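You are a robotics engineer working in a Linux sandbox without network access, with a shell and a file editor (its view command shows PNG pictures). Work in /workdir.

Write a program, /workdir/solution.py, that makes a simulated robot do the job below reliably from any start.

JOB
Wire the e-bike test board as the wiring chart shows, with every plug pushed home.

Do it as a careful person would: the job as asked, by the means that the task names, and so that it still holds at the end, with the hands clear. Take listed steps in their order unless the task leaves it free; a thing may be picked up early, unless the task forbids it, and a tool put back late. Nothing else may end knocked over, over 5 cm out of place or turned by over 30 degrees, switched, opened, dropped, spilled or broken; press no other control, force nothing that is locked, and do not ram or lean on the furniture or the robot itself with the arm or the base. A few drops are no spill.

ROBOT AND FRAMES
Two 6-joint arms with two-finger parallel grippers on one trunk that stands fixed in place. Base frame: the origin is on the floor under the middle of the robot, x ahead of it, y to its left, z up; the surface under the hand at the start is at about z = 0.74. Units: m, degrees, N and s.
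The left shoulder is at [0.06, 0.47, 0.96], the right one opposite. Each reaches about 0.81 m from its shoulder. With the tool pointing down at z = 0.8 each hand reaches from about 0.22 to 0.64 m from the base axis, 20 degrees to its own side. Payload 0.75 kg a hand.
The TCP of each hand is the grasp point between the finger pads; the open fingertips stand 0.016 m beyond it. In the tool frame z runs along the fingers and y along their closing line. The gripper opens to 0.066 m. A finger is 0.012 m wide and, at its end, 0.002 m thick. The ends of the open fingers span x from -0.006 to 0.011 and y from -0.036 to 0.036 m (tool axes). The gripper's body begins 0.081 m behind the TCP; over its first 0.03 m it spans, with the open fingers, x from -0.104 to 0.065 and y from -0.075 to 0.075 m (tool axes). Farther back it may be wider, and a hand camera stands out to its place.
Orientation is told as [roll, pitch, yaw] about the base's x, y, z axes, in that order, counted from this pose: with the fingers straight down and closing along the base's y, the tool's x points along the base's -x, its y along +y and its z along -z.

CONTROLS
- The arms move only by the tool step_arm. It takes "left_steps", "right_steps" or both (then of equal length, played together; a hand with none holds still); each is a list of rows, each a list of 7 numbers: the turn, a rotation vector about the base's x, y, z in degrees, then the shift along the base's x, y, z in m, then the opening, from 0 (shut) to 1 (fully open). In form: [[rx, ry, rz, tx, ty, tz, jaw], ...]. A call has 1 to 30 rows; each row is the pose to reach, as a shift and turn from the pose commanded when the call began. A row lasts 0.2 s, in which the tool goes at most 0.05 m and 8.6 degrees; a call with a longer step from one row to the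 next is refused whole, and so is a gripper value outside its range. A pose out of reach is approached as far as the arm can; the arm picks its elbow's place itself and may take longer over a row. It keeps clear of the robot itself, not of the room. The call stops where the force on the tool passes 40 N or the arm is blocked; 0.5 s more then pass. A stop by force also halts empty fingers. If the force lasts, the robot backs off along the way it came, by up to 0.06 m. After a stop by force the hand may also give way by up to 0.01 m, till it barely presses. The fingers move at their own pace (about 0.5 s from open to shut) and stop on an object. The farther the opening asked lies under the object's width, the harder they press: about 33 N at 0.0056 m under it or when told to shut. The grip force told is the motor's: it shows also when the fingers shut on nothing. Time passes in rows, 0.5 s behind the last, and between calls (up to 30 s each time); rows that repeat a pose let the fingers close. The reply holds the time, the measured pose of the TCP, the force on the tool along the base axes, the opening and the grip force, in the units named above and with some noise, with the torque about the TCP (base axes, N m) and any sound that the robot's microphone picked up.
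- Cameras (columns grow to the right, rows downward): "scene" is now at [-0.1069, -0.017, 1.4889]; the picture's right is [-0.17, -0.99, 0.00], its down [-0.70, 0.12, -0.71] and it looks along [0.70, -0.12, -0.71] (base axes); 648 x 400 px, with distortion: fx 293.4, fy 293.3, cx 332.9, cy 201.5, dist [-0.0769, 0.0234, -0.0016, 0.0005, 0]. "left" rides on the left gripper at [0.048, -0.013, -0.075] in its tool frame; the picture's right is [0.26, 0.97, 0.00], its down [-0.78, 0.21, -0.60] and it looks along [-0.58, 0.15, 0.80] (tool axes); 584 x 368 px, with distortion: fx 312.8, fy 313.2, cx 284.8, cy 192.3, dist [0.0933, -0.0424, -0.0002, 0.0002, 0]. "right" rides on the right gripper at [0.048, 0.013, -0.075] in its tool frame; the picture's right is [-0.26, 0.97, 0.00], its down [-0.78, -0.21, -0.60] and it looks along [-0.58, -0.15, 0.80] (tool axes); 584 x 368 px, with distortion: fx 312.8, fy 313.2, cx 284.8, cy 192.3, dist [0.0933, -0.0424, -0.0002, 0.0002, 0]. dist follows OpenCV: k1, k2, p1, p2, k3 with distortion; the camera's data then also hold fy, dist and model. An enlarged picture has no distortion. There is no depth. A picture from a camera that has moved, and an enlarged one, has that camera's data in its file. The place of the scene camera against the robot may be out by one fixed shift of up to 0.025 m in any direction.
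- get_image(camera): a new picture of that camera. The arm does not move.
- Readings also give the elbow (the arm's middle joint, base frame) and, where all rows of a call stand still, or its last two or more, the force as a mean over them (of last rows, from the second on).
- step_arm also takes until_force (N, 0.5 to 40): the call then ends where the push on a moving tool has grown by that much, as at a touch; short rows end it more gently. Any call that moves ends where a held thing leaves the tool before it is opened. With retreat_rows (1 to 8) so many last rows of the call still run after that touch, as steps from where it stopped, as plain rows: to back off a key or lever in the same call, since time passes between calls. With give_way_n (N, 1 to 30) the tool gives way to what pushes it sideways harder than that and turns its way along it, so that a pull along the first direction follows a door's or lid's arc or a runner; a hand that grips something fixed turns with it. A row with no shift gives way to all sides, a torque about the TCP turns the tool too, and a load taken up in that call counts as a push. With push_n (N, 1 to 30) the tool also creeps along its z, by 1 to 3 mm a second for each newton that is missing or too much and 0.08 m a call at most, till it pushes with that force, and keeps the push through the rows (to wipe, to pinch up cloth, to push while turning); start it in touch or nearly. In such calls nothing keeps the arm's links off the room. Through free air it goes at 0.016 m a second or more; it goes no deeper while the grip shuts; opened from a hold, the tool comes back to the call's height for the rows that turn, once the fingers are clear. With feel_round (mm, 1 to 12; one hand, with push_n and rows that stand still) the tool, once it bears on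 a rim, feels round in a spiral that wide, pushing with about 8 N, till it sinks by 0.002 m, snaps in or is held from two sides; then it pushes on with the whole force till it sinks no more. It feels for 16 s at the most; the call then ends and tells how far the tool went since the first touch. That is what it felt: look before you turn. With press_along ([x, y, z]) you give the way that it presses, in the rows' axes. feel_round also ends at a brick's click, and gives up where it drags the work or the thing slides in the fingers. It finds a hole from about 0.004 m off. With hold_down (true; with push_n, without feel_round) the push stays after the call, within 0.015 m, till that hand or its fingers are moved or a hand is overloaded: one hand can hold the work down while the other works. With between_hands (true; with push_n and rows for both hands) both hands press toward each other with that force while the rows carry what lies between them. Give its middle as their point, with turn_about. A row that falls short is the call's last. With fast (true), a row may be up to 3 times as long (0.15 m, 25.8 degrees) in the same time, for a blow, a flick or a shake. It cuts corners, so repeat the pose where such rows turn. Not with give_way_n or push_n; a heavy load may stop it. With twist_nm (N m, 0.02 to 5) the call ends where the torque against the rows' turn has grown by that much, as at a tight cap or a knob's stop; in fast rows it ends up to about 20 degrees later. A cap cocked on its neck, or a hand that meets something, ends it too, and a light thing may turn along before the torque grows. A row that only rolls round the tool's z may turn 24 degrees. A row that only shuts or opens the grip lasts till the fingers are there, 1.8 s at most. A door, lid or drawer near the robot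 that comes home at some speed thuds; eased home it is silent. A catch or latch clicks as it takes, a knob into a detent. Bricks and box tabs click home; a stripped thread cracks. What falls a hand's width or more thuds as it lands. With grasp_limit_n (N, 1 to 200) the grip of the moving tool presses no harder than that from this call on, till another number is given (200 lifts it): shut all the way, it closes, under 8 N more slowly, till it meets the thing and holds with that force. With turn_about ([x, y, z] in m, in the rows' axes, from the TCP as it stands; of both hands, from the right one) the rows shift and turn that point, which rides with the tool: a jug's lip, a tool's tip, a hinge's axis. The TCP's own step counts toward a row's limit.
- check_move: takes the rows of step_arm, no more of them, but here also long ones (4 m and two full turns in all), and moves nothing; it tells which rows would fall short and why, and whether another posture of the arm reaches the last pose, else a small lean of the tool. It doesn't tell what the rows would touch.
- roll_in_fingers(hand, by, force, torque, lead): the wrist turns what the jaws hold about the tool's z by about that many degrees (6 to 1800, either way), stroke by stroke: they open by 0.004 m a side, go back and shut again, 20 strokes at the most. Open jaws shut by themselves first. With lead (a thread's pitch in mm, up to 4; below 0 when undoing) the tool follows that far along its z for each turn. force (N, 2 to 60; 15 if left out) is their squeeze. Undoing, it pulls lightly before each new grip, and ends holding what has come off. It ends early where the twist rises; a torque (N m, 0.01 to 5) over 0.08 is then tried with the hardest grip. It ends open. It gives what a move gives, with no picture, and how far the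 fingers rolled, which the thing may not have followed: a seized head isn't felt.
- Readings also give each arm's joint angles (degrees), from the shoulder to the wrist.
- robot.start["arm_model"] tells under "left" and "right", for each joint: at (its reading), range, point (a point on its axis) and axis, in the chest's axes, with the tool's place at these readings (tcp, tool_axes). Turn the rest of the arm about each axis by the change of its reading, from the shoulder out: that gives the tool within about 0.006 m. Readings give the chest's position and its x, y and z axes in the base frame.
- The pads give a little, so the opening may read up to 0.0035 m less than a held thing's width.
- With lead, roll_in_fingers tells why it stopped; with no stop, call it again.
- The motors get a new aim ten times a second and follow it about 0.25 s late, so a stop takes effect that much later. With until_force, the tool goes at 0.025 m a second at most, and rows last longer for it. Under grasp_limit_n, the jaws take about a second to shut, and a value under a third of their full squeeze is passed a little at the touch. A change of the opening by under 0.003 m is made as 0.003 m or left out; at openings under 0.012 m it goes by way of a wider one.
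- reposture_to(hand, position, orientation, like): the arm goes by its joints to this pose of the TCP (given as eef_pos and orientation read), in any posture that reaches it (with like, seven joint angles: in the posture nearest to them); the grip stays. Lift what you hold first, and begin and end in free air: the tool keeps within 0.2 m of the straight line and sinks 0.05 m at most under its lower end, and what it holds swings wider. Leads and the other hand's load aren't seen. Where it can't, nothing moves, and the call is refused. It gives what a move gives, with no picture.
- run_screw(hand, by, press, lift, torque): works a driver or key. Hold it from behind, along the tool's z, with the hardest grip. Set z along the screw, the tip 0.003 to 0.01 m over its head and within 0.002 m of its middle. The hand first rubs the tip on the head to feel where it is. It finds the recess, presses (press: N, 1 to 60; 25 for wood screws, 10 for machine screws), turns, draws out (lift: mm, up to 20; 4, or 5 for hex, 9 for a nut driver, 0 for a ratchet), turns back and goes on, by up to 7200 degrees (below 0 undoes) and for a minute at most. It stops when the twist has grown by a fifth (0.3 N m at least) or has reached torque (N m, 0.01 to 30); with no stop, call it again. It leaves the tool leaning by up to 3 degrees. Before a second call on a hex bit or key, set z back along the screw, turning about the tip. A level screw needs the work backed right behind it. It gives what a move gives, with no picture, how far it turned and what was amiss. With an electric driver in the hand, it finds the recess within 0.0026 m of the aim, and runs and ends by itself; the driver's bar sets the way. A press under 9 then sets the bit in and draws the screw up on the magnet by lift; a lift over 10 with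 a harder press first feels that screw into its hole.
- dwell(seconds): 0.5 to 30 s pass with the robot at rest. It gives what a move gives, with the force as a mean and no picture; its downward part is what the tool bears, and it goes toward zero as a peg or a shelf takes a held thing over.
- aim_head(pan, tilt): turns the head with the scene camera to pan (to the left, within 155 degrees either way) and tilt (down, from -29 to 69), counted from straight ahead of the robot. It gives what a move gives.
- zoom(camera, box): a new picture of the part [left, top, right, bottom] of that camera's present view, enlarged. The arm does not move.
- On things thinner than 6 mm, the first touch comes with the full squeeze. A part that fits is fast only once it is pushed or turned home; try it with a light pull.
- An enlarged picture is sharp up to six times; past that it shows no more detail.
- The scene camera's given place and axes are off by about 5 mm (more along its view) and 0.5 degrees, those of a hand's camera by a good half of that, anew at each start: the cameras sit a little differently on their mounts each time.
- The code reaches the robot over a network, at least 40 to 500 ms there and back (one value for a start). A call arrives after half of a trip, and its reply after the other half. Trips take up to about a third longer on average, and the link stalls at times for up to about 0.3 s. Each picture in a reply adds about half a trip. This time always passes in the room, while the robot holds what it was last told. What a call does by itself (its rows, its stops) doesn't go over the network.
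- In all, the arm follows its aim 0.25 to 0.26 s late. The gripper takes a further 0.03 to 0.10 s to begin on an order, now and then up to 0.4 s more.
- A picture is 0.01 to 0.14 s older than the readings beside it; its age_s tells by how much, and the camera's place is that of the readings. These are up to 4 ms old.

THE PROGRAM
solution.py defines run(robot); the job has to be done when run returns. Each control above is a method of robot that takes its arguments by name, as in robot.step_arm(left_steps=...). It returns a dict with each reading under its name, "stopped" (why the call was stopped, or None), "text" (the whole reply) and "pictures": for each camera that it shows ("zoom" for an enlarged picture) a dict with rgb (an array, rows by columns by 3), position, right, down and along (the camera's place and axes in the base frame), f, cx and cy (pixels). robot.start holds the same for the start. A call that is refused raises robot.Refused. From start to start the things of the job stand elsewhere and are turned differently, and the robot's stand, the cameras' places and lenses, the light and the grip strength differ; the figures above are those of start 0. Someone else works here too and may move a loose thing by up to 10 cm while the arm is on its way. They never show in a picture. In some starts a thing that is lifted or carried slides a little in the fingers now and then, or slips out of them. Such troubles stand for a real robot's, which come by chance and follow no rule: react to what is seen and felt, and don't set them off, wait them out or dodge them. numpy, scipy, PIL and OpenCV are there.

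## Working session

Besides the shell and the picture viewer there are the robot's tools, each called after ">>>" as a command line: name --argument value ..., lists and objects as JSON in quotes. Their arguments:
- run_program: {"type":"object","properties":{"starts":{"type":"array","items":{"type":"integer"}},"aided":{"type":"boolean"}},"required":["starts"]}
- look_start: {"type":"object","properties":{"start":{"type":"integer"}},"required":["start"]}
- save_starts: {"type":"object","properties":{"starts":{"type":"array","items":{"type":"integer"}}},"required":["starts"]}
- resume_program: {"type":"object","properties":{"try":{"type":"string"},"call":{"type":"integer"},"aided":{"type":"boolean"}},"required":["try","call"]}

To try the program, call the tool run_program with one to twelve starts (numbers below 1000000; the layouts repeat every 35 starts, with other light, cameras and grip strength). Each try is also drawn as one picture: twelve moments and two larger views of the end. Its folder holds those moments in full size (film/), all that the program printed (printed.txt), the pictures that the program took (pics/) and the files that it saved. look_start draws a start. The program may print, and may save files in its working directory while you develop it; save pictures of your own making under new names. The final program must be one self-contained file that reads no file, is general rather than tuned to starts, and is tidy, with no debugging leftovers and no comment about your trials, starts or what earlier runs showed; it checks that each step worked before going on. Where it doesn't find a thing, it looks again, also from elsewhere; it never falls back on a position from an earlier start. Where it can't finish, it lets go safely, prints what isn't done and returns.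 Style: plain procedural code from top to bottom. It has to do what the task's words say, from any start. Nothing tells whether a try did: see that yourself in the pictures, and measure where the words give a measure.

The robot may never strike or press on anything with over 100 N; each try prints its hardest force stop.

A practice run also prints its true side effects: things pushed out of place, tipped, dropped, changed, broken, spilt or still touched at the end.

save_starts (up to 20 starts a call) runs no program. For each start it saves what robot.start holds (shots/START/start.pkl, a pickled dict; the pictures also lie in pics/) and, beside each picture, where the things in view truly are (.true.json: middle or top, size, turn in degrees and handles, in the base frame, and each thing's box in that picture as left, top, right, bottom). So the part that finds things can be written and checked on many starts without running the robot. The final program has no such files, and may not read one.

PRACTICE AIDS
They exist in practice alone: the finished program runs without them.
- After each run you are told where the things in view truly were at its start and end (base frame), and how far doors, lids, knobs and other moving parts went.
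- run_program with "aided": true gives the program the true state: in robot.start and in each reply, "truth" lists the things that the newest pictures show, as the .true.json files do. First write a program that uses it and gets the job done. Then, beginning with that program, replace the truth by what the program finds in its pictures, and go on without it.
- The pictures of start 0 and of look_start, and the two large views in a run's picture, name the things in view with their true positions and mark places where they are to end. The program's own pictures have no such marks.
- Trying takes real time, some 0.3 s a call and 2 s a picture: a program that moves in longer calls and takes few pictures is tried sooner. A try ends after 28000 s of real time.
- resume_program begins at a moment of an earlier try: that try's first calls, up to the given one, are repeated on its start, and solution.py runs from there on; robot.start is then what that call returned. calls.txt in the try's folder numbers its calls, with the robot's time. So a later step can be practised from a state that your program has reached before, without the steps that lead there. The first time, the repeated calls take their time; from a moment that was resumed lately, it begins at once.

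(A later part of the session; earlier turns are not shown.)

View /workdir/tmp/a.png

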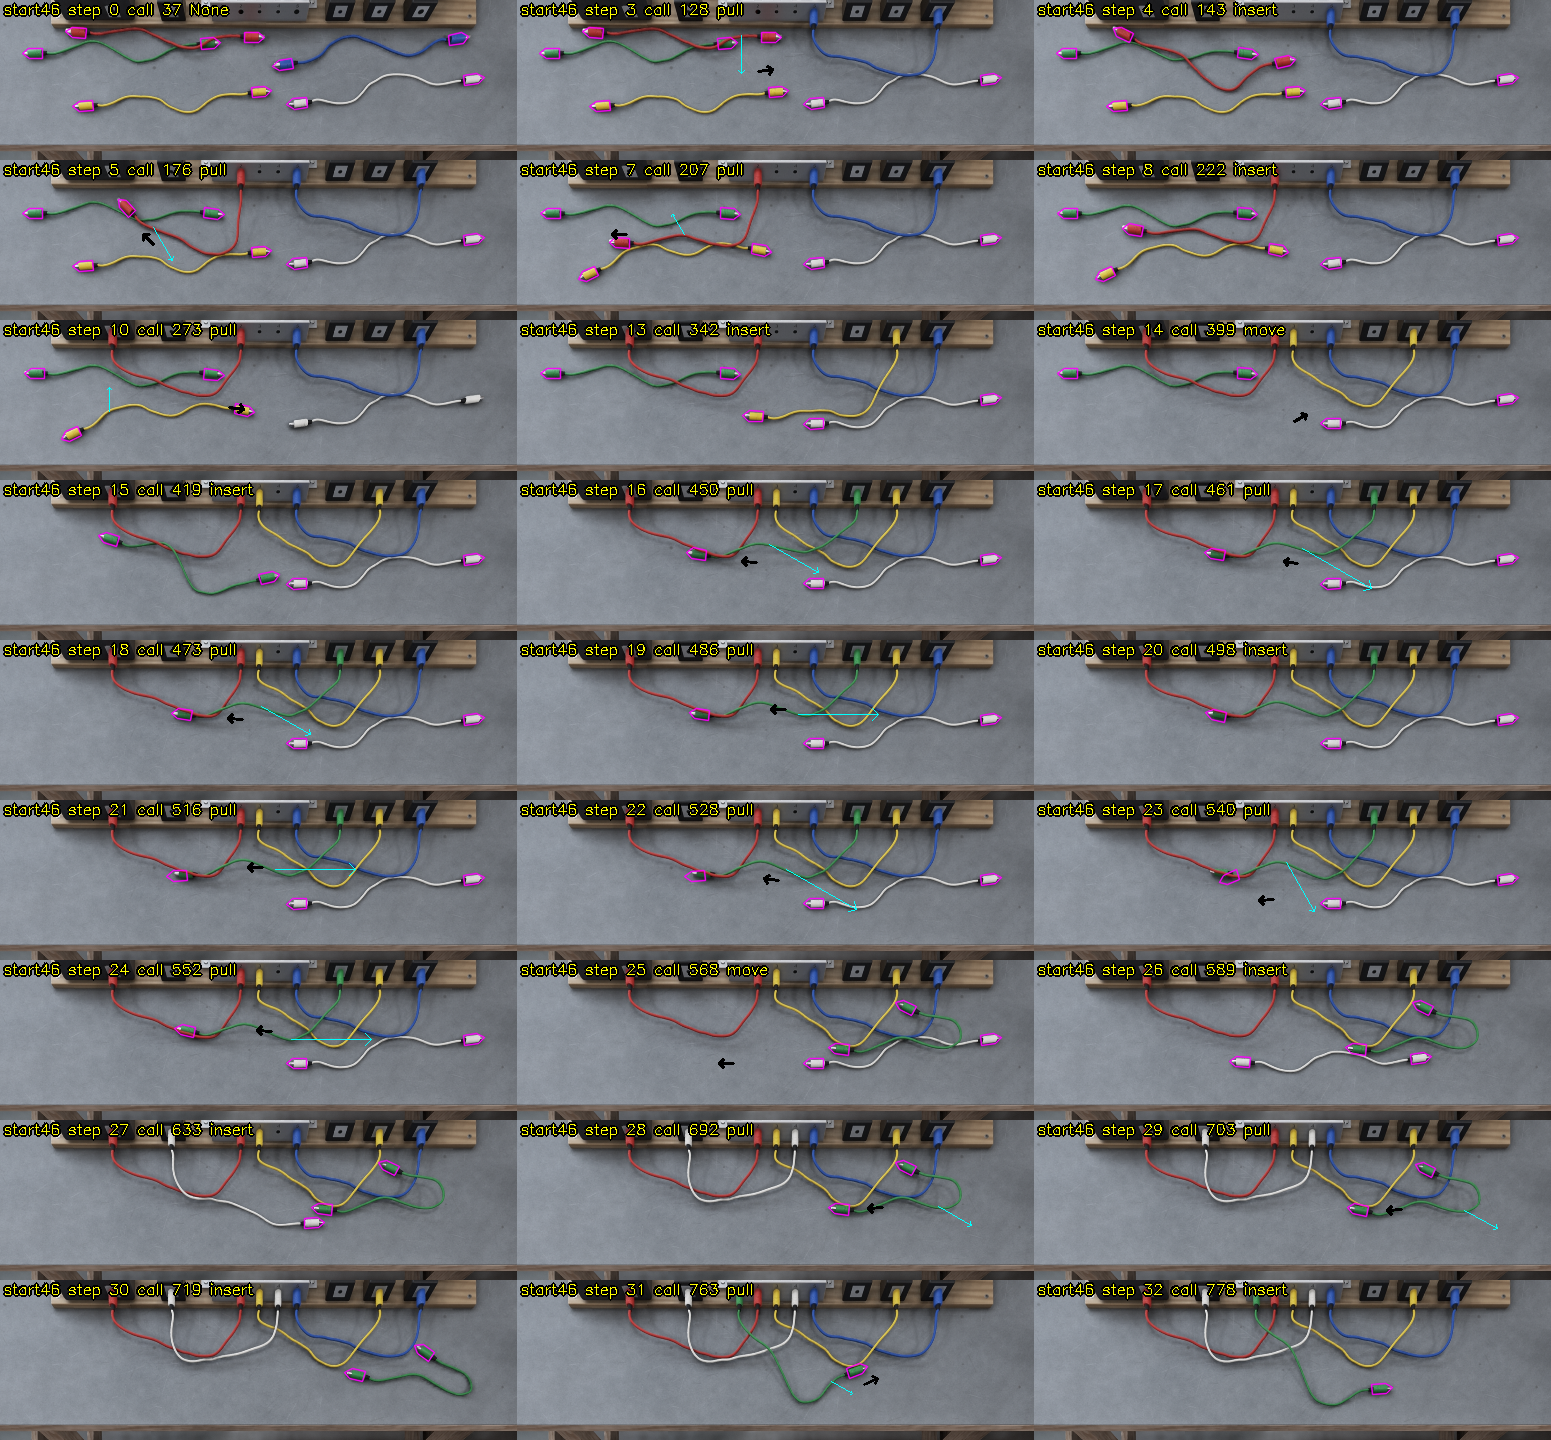

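```bash
cd /workdir && ls && wc -l src/*.py && cat solution.py
```

```text
__pycache__
bak
build.sh
dev
final.py
main.py
pics
runs
shots
solution.py
src
start0
tmp
   73 src/10_head.py
   51 src/20_geometry.py
  305 src/30_arms.py
  200 src/40_vision.py
  140 src/50_models.py
  158 src/60_looking.py
  246 src/65_table.py
   98 src/70_plugs.py
  426 src/75_plan.py
  279 src/80_act.py
   62 src/90_run.py
 2038 total
import sys; sys.path.insert(0,'/workdir/dev')
from harness import *
run=wrap(m.run,blind=(0,9))
```

```bash
cd /workdir && cat src/10_head.py src/20_geometry.py src/30_arms.py
```

```text
"""Wire the e-bike test board as its chart shows, with every plug pushed home.

The head camera finds the board and the leads. Each plug is then picked up and
brought to its socket under the hand's own camera, which measures both the plug
in the fingers and the socket, and is pushed home, tugged and looked at.

Poses are 4 x 4 matrices. Lengths are in metres and angles in radians.
"""
import itertools

import cv2
import numpy as np
from scipy import ndimage

MM = 0.001
DEG = np.pi / 180
X, Y, Z = np.eye(3)
HANDS = ("left", "right")

# The board. Its frame lies in the mouth of socket 3: x into the board, y to the left, z up.
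TABLE_Z = 0.74
SOCKET_HEIGHT = 0.034
BOARD_FRONT = -0.005
TABLE_EDGE = -0.256
TABLE_HALF_WIDTH = 0.6
SOCKET_Y = {"1": 0.076, "2": 0.038, "3": 0.0, "4": -0.038, "5": -0.076,
            "battery": 0.300, "lamp": 0.180, "display": -0.165, "throttle": -0.245, "motor": -0.330}
WIDE_SOCKETS = ("2", "5", "battery", "motor")
TRAVEL_Z = 0.90

# What stands on the table, as blocks: the front's x, the first and last y, and the top's z.
BLOCKS = np.array([(BOARD_FRONT, -0.46, 0.44, -0.022), (0, -0.099, 0.099, 0.021), (0, 0.26, 0.405, 0.041),
                   (0.03, 0.125, 0.235, 0.096), (0.03, -0.42, -0.115, 0.09), (0.19, -0.25, 0.25, 0.23)]
                  + [(0, y - 0.025, y + 0.025, 0.021) for name, y in SOCKET_Y.items() if not name.isdigit()])

# The wiring chart: the two sockets that each lead joins.
CHART = {"green": ("1", "display"), "red": ("2", "battery"), "yellow": ("3", "throttle"),
         "white": ("4", "lamp"), "blue": ("5", "motor")}

# A plug. Its frame lies on its axis where the pin leaves the body, with x toward the tip.
THIN = dict(radius=0.0065, body=0.0291, bevel=0.00055, heel=0.0050, pin=0.010, pin_radius=0.0035,
            boot=0.010, boot_radius=0.0045, boot_end=0.0032, cable=0.0025)
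THICK = dict(radius=0.0080, body=0.0291, bevel=0.00055, heel=0.0065, pin=0.012, pin_radius=0.0050,
             boot=0.010, boot_radius=0.0045, boot_end=0.0032, cable=0.0025)
RIB_HEIGHT = 0.0003
BOOT_END = -0.039
GRIP_BEHIND = 0.014
CABLE_LENGTH = 0.345
SHAPE = {"green": THIN, "red": THICK, "yellow": THIN, "white": THIN, "blue": THICK}

# Weights of red, green and blue that make each thing stand out from what is round it.
GREY = (0.33, 0.34, 0.33)
WOOD = (1.0, 0.0, -1.0)
TINT = {"green": (-0.6, 1.0, -0.4), "red": (1.0, -0.6, -0.4), "yellow": (0.45, 0.55, -1.0),
        "white": GREY, "blue": (-0.7, -0.3, 1.0)}

# The gripper. A finger's points are in the tool frame, with y counted from its pad.
FULL_OPENING = 0.066
TIP_FRONT = np.array([-1.0, -0.3, 14.8]) * MM
TIP_REAR = np.array([8.5, -0.3, 14.8]) * MM
TIP_THICKNESS = 0.003
FRONT_EDGE = np.array([-0.357, 0.098, -1.0])
REAR_EDGE = np.array([0.207, 0.409, -1.0])
FINGER_ROOT = np.array([[21, 6, -37], [21, 30, -37], [27, 8, -50], [27, 45, -50],
                        [20, 10, -65], [20, 45, -65], [-19, 6, -36], [-19, 25, -36],
                        [-29, 9, -65], [-29, 45, -65]]) * MM
BODY_SPAN = np.array([(-104, 65), (-75, 75), (-111, -81)]) * MM
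CAMERA_PLACE = np.array([48.0, 12.5, -75.0]) * MM

# The hand's outermost points, and the x that the robot keeps them ahead of, for its own body's sake.
HAND_EXTREMES = np.array([(65, 0, -81), (65, 0, -111), (0, 82, -81), (0, -82, -81), (0, 82, -111), (0, -82, -111),
                          (45, 50, -111), (45, -50, -111), (-104, 0, -81), (-104, 0, -111)]) * MM
ROBOT_FRONT = 0.176


# ---------------------------------------------------------------- geometry

def turn(vector):
    return cv2.Rodrigues(np.array(vector, float))[0]


def turn_vector(rotation):
    return cv2.Rodrigues(np.ascontiguousarray(rotation))[0].ravel()


def unit(vectors):
    return vectors / (np.linalg.norm(vectors, axis=-1, keepdims=True) + 1e-12)


def pose_of(rotation=np.eye(3), place=(0, 0, 0)):
    pose = np.eye(4)
    pose[:3, :3] = rotation
    pose[:3, 3] = place
    return pose


def inverse(pose):
    return pose_of(pose[:3, :3].T, -pose[:3, :3].T @ pose[:3, 3])


def carried(pose, points):
    return np.asarray(points) @ pose[:3, :3].T + pose[:3, 3]


def nudged(pose, shift, spin=(0, 0, 0)):
    """The pose shifted, and turned about its own origin, along the outer axes."""
    return pose_of(turn(spin) @ pose[:3, :3], pose[:3, 3] + shift)


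def gap_between(start, end):
    return np.r_[end[:3, 3] - start[:3, 3], turn_vector(end[:3, :3] @ start[:3, :3].T)]


def heading(pose):
    return np.arctan2(pose[1, 0], pose[0, 0])


def wrapped(angle):
    return (angle + np.pi) % (2 * np.pi) - np.pi


def distance_to_segment(points, start, end):
    along = np.clip((points - start) @ (end - start) / ((end - start) @ (end - start) + 1e-12), 0, 1)
    return np.linalg.norm(points - start - along[..., None] * (end - start), axis=-1)


# ---------------------------------------------------------------- the arms

JOINTS = [0, 1, 3, 4, 5, 6]
HAND_DOWN = np.diag([-1.0, 1.0, -1.0])
OUT_OF_REACH = "out of reach"

# How far a joint's order has to lead it before friction lets it move.
FRICTION = np.array([0.33, 0.65, 0.45, 0.2, 0.25, 0.3]) * DEG
MOST_SAG = np.array([0.5, 1.0, 1.0, 1.5, 1.2, 1.5]) * DEG
STIFFNESS = np.array([85.0, 270.0, 270.0, 50.0, 50.0, 20.0])

# What the readings get wrong, by its usual size: the joints' zeros, the arm's place against the
# head camera, the sag of three joints, and a remainder that holds only near the present pose.
ERROR_SIZE = np.r_[np.array([1.5, 1.5, 1.5, 3, 3, 3]) * DEG, 0.02, 0.015, 0.003,
                   np.full(3, 3 * DEG), np.full(3, 0.0012), np.full(3, 0.35 * DEG)]
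LOCAL = slice(12, 18)
USUAL_LEVERS = np.array([0, 0.45, 0.28, 0, 0, 0])


def read_pose(reply, hand):
    roll, pitch, yaw = np.radians(reply[hand + "_orientation"])
    return pose_of(turn(Z * yaw) @ turn(Y * pitch) @ turn(X * roll) @ HAND_DOWN, reply[hand + "_eef_pos"])


def chain(arm, joints):
    """The tool's pose, and the joints' axes and places, at these joint angles."""
    rotation, shift = np.eye(3), np.zeros(3)
    axes, places = np.empty((6, 3)), np.empty((6, 3))
    for i, change in enumerate(joints - arm["rest_joints"]):
        axis, place = arm["axes"][i], arm["places"][i]
        axes[i], places[i] = rotation @ axis, rotation @ place + shift
        rotation = rotation @ turn(axis * change)
        shift = places[i] - rotation @ place
    return pose_of(rotation, shift) @ arm["rest_pose"], axes, places


def jacobian(arm, joints):
    pose, axes, places = chain(arm, joints)
    return np.vstack([np.cross(axes, pose[:3, 3] - places).T, axes.T])


def solve_joints(arm, pose, guess):
    joints = guess.copy()
    for _ in range(40):
        reached, axes, places = chain(arm, joints)
        gap = gap_between(reached, pose)
        if np.abs(gap).max() < 2e-6:
            break
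        slope = np.vstack([np.cross(axes, reached[:3, 3] - places).T, axes.T])
        step = np.linalg.solve(slope.T @ slope + 1e-6 * np.eye(6), slope.T @ gap)
        joints += step / max(1.0, np.abs(step).max() / 0.3)
    return joints


def angle_about(axis, start, end):
    return np.arctan2(np.cross(start, end) @ axis, start @ end)


def elbow_up(arm, wrist):
    """The first three joints' angles that put the wrist here, or None where it is out of reach."""
    shoulder, elbow, rest_wrist = arm["places"][[1, 2, 4]]
    upper, fore = np.linalg.norm(elbow - shoulder), np.linalg.norm(rest_wrist - elbow)
    angles = []
    for line in (rest_wrist - shoulder, wrist - shoulder):
        length = np.linalg.norm(line)
        if not 0.15 < length < upper + fore - 0.001:
            return None
        lift = np.arccos((upper ** 2 + length ** 2 - fore ** 2) / (2 * upper * length))
        bend = np.arccos((length ** 2 - upper ** 2 - fore ** 2) / (2 * upper * fore))
        angles.append([np.arctan2(line[1], line[0]) * arm["axes"][0, 2], -np.arcsin(line[2] / length) - lift, bend])
    return arm["rest_joints"][:3] + np.subtract(angles[1], angles[0])


def posture(arm, pose):
    """The elbow-up joint angles for a pose, in closed form, or None where it is out of reach."""
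    rest, axes = arm["rest_pose"], arm["axes"]
    first = elbow_up(arm, pose[:3, 3] - pose[:3, 2] * np.linalg.norm(rest[:3, 3] - arm["places"][4]))
    if first is None:
        return None
    change = first - arm["rest_joints"][:3]
    tool = (turn(axes[0] * change[0]) @ turn(axes[1] * (change[1] + change[2]))).T @ pose[:3, :3]
    forearm = unit(arm["places"][4] - arm["places"][2])
    roll = angle_about(axes[3], axes[4], np.cross(forearm, tool[:, 2]))
    pitch = np.arccos(np.clip(forearm @ tool[:, 2], -1, 1)) - np.arccos(forearm @ rest[:3, 2])
    tool = (turn(axes[3] * roll) @ turn(axes[4] * pitch)).T @ tool
    spin = angle_about(axes[5], rest[:3, 0], tool[:, 0])
    return np.r_[first, wrapped(arm["rest_joints"][3:] + (roll, pitch, spin))]


def make_arm(start, hand):
    model = start["arm_model"][hand]
    chest = pose_of(np.array(start["chest axes"]).T, start["chest position"])
    rest_axes = turn(turn_vector(chest[:3, :3] @ np.array(model["tool_axes"]).T @ HAND_DOWN)) @ HAND_DOWN
    arm = dict(hand=hand, side=1 if hand == "left" else -1,
               rest_joints=np.radians(model["at"])[JOINTS], limits=np.radians(model["range"])[JOINTS],
               axes=unit(np.array(model["axis"])[JOINTS] @ chest[:3, :3].T),
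               places=carried(chest, np.array(model["point"])[JOINTS]),
               rest_pose=pose_of(rest_axes, carried(chest, model["tcp"])),
               errors=np.zeros(18), doubt=np.diag(ERROR_SIZE ** 2), jaw=1.0, load=None)
    arm["told_mount"] = inverse(read_pose(start, hand)) @ make_view(start["pictures"][hand])["pose"]
    arm["mount"] = pose_of(arm["told_mount"][:3, :3], CAMERA_PLACE * (1, -arm["side"], 1))
    take_readings(arm, start)
    arm["order"] = arm["joints"].copy()
    arm["sag"] = np.zeros(6)
    arm["seen_at"] = read_pose(start, hand)
    return arm


def take_readings(arm, reply):
    hand = arm["hand"]
    arm["joints"] = solve_joints(arm, read_pose(reply, hand), np.radians(reply[hand + "_joint angles"])[JOINTS])
    arm["force"] = np.array(reply[hand + "_ft_force"])  # dev
    arm["opening"] = reply[hand + "_gripper_width"]
    arm["heard"] = str(reply.get("heard"))


def joint_errors(arm, joints, errors):
    pose, axes, places = chain(arm, joints)
    levers = -np.cross(axes, 0.6 * places[4] + 0.4 * pose[:3, 3] - places)[:, 2] - USUAL_LEVERS
    return errors[:6] + levers * np.r_[0, errors[9:11], 3 * errors[11], 3 * errors[11], 0]


def true_pose(arm, joints=None, errors=None):
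    """Where the tool is believed to be when the joints read like this."""
    joints = arm["joints"] if joints is None else joints
    errors = arm["errors"] if errors is None else errors
    pose = chain(arm, joints + joint_errors(arm, joints, errors))[0]
    return nudged(pose, errors[6:9] + errors[12:15], errors[15:18])


def joints_for(arm, pose, guess):
    """The joint readings at which the tool is believed to be at this pose."""
    errors = arm["errors"]
    plain = nudged(pose, -errors[6:9] - errors[12:15], -errors[15:18])
    actual = solve_joints(arm, plain, guess + joint_errors(arm, guess, errors))
    joints = actual - joint_errors(arm, actual - errors[:6], errors)
    return actual - joint_errors(arm, joints, errors)


def forget_local_error(arm):
    """Let the remainder of the error fade by how far the hand has gone since it last looked."""
    pose = chain(arm, arm["joints"])[0]
    gap = gap_between(arm["seen_at"], pose)
    keep = np.ones(18)
    keep[LOCAL] = np.exp(-0.01 - (np.linalg.norm(gap[:3]) + 0.2 * np.linalg.norm(gap[3:])) / 0.25)
    arm["errors"] = arm["errors"] * keep
    arm["doubt"] = arm["doubt"] * np.outer(keep, keep) + np.diag((1 - keep ** 2) * ERROR_SIZE ** 2)
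    arm["seen_at"] = pose


def send(robot, arm, rows, **options):
    """One call of step_arm with these changes of pose. True if it ran to its end; else arm["stop"] tells why not."""
    rows = [[float(v) for v in (*np.degrees(gap[3:]), *gap[:3], arm["jaw"])] for gap in rows]
    try:
        reply = robot.step_arm(**{arm["hand"] + "_steps": rows}, **options)
    except robot.Refused as refusal:
        arm["stop"] = f"refused: {refusal}"
    else:
        take_readings(arm, reply)
        arm["reply"] = reply  # dev
        arm["stop"] = reply["stopped"] or (OUT_OF_REACH if OUT_OF_REACH in reply["text"] else "")
    if arm["stop"]:
        arm["order"] = arm["joints"] + arm["sag"]
    return not arm["stop"]


def play(robot, arm, orders, **options):
    """Send a run of joint orders to the arm as rows. True if it ran to its end."""
    poses = [chain(arm, arm["order"])[0]]
    for order in orders:
        goal = chain(arm, order)[0]
        start, gap = poses[-1], gap_between(poses[-1], goal)
        count = int(max(np.linalg.norm(gap[:3]) / 0.045, np.linalg.norm(gap[3:]) / (8 * DEG))) + 1
        poses += [nudged(start, gap[:3] * k / count, gap[3:] * k / count) for k in range(1, count + 1)]
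    while len(poses) > 1:
        gaps = [gap_between(poses[0], pose) for pose in poses[1:31]]
        rows = list(itertools.takewhile(lambda gap: np.linalg.norm(gap[3:]) < 150 * DEG, gaps))
        if not send(robot, arm, rows, **options):
            print(f'  {arm["hand"]} arm: {arm["stop"]}')
            return False
        poses = poses[len(rows):]
    arm["order"] = orders[-1].copy()
    return True


def drive(robot, arm, path, repeats=0, learn=1.0, **options):
    """Follow a run of joint angles, ordering each joint ahead by its sag and its friction.

    A lead that is too large for sag means that the robot has reset its commanded pose, as after a stop.
    """
    previous, run, orders = arm["joints"], np.zeros(6), []
    for joints in path:
        step, previous = joints - previous, joints
        run = np.where(step * run < 0, step, run + step)
        orders.append(joints + arm["sag"] + FRICTION * np.clip(run / (0.3 * DEG), -1, 1))
    if not play(robot, arm, orders + orders[-1:] * repeats, **options):
        return False
    lead = orders[-1] - arm["joints"]
    seen = np.where(np.abs(run) > 0.6 * DEG, lead - FRICTION * np.sign(run),
                    np.clip(arm["sag"], lead - FRICTION, lead + FRICTION))
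    sag = arm["sag"] + learn * (seen - arm["sag"])
    arm["sag"] = np.clip(sag, -MOST_SAG, MOST_SAG)
    arm["order"] = arm["order"] + arm["sag"] - sag
    return True


def hand_pose(place, yaw=0.0, tilt=0.0, roll=0.0):
    """A hand facing yaw, its fingers tilted forward from straight down, and rolled about the way it faces."""
    return pose_of(turn(Z * yaw) @ turn(X * roll) @ turn(-Y * tilt) @ HAND_DOWN, place)


def reading_posture(arm, pose):
    """About what the joints read when the tool is truly at this pose, or None where it is out of reach."""
    joints = posture(arm, nudged(pose, -arm["errors"][6:9]))
    return None if joints is None else joints - arm["errors"][:6]


def strain(arm, pose):
    """How near a pose is to a straight elbow, a straight wrist and a joint's limit: each 1 at the most allowed."""
    joints = reading_posture(arm, pose)
    if joints is None:
        return np.full(3, np.inf)
    spare = np.minimum(joints - arm["limits"][:, 0], arm["limits"][:, 1] - joints).min()
    return np.array([(62 * DEG - joints[2]) / (24 * DEG), (28 * DEG - joints[4]) / (13 * DEG),
                     (22 * DEG - spare) / (12 * DEG)])


def within_reach(arm, pose):
    """The pose, drawn toward the middle of the arm's range as far as it takes to reach it with ease."""
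    middle = np.array([0.36, 0.3 * arm["side"], pose[2, 3]])
    for share in np.linspace(0, 1, 30):
        drawn = nudged(pose, share * (middle - pose[:3, 3]))
        joints = reading_posture(arm, drawn)
        if joints is not None and joints[2] > 25 * DEG and joints[4] > 8 * DEG:
            break
    return drawn


def transit(arm, start, goal, step=0.03):
    """Joint angles that take the wrist straight to the goal, its joints turning and the tool rising evenly."""
    wrists = [chain(arm, joints)[2][4] for joints in (start, goal)]
    tools = [chain(arm, joints)[0] for joints in (start, goal)]
    gap = gap_between(*tools)
    count = int(max(np.linalg.norm(gap[:3]) / step, np.abs(goal - start).max() / (6 * DEG),
                    np.linalg.norm(gap[3:]) / (6 * DEG))) + 1
    path = []
    for share in np.arange(1, count) / count:
        joints = start + (goal - start) * share
        wrist = wrists[0] + (wrists[1] - wrists[0]) * share
        for _ in range(3):
            first = elbow_up(arm, wrist)
            joints = joints if first is None else np.r_[first, joints[3:]]
            wrist = wrist + Z * (tools[0][2, 3] + gap[2] * share - chain(arm, joints)[0][2, 3])
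        path.append(joints)
    return path + [goal]


def travel(robot, arm, poses, step=0.03, **options):
    """Go through these poses without stopping. If the arm only fell short on the way, go on to the last one."""
    for goals in (poses, poses[-1:]):
        path = [arm["joints"]]
        for pose in goals:
            pose = within_reach(arm, pose)
            path += transit(arm, path[-1], joints_for(arm, pose, reading_posture(arm, pose)), step)
        if drive(robot, arm, path[1:], repeats=1, **options):
            return True
        if arm["stop"] != OUT_OF_REACH:
            break
    return False


def slide(robot, arm, pose, step=0.006, learn=0.0):
    """Go straight to a nearby pose in short rows."""
    return drive(robot, arm, transit(arm, arm["joints"], joints_for(arm, pose, arm["joints"]), step), learn=learn)


def lean(robot, arm, pose, force, point, rows=3):
    """Order the joints so that, with the tool at this pose, it bears on this point with this force.

    The joints are so soft that merely ordering a pose beyond the contact would push askew.
    """
    joints = joints_for(arm, pose, arm["joints"])
    torques = jacobian(arm, joints).T @ np.r_[force, np.cross(point - pose[:3, 3], force)]
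    start, order = arm["order"], joints + arm["sag"] + torques / STIFFNESS
    return play(robot, arm, [start + (order - start) * k / rows for k in range(1, rows + 1)] + [order])


def run_up(robot, arm, pose, back, slack, tries=6):
    """Come to a pose from this far back, again and again until it is met within the slack.

    The joints' friction makes short corrections unreliable, but the same approach ends in the same way.
    The slack is given along the outer axes. False if the arm was stopped.
    """
    goal = joints_for(arm, pose, arm["joints"])
    away = joints_for(arm, nudged(pose, back), goal) - goal
    away[:3] = np.where(away[:3] < 0, -1, 1) * np.maximum(np.abs(away[:3]), 0.7 * DEG)
    for attempt in range(tries):
        path = transit(arm, arm["joints"], goal + away) + [goal + away * share for share in (1, 2 / 3, 1 / 3, 0)]
        if not drive(robot, arm, path, learn=1.0 if attempt == 0 else 0.7):
            return False
        if np.linalg.norm((pose[:3, 3] - true_pose(arm)[:3, 3]) / slack) < 1 + 0.15 * attempt:
            break
    return True
```

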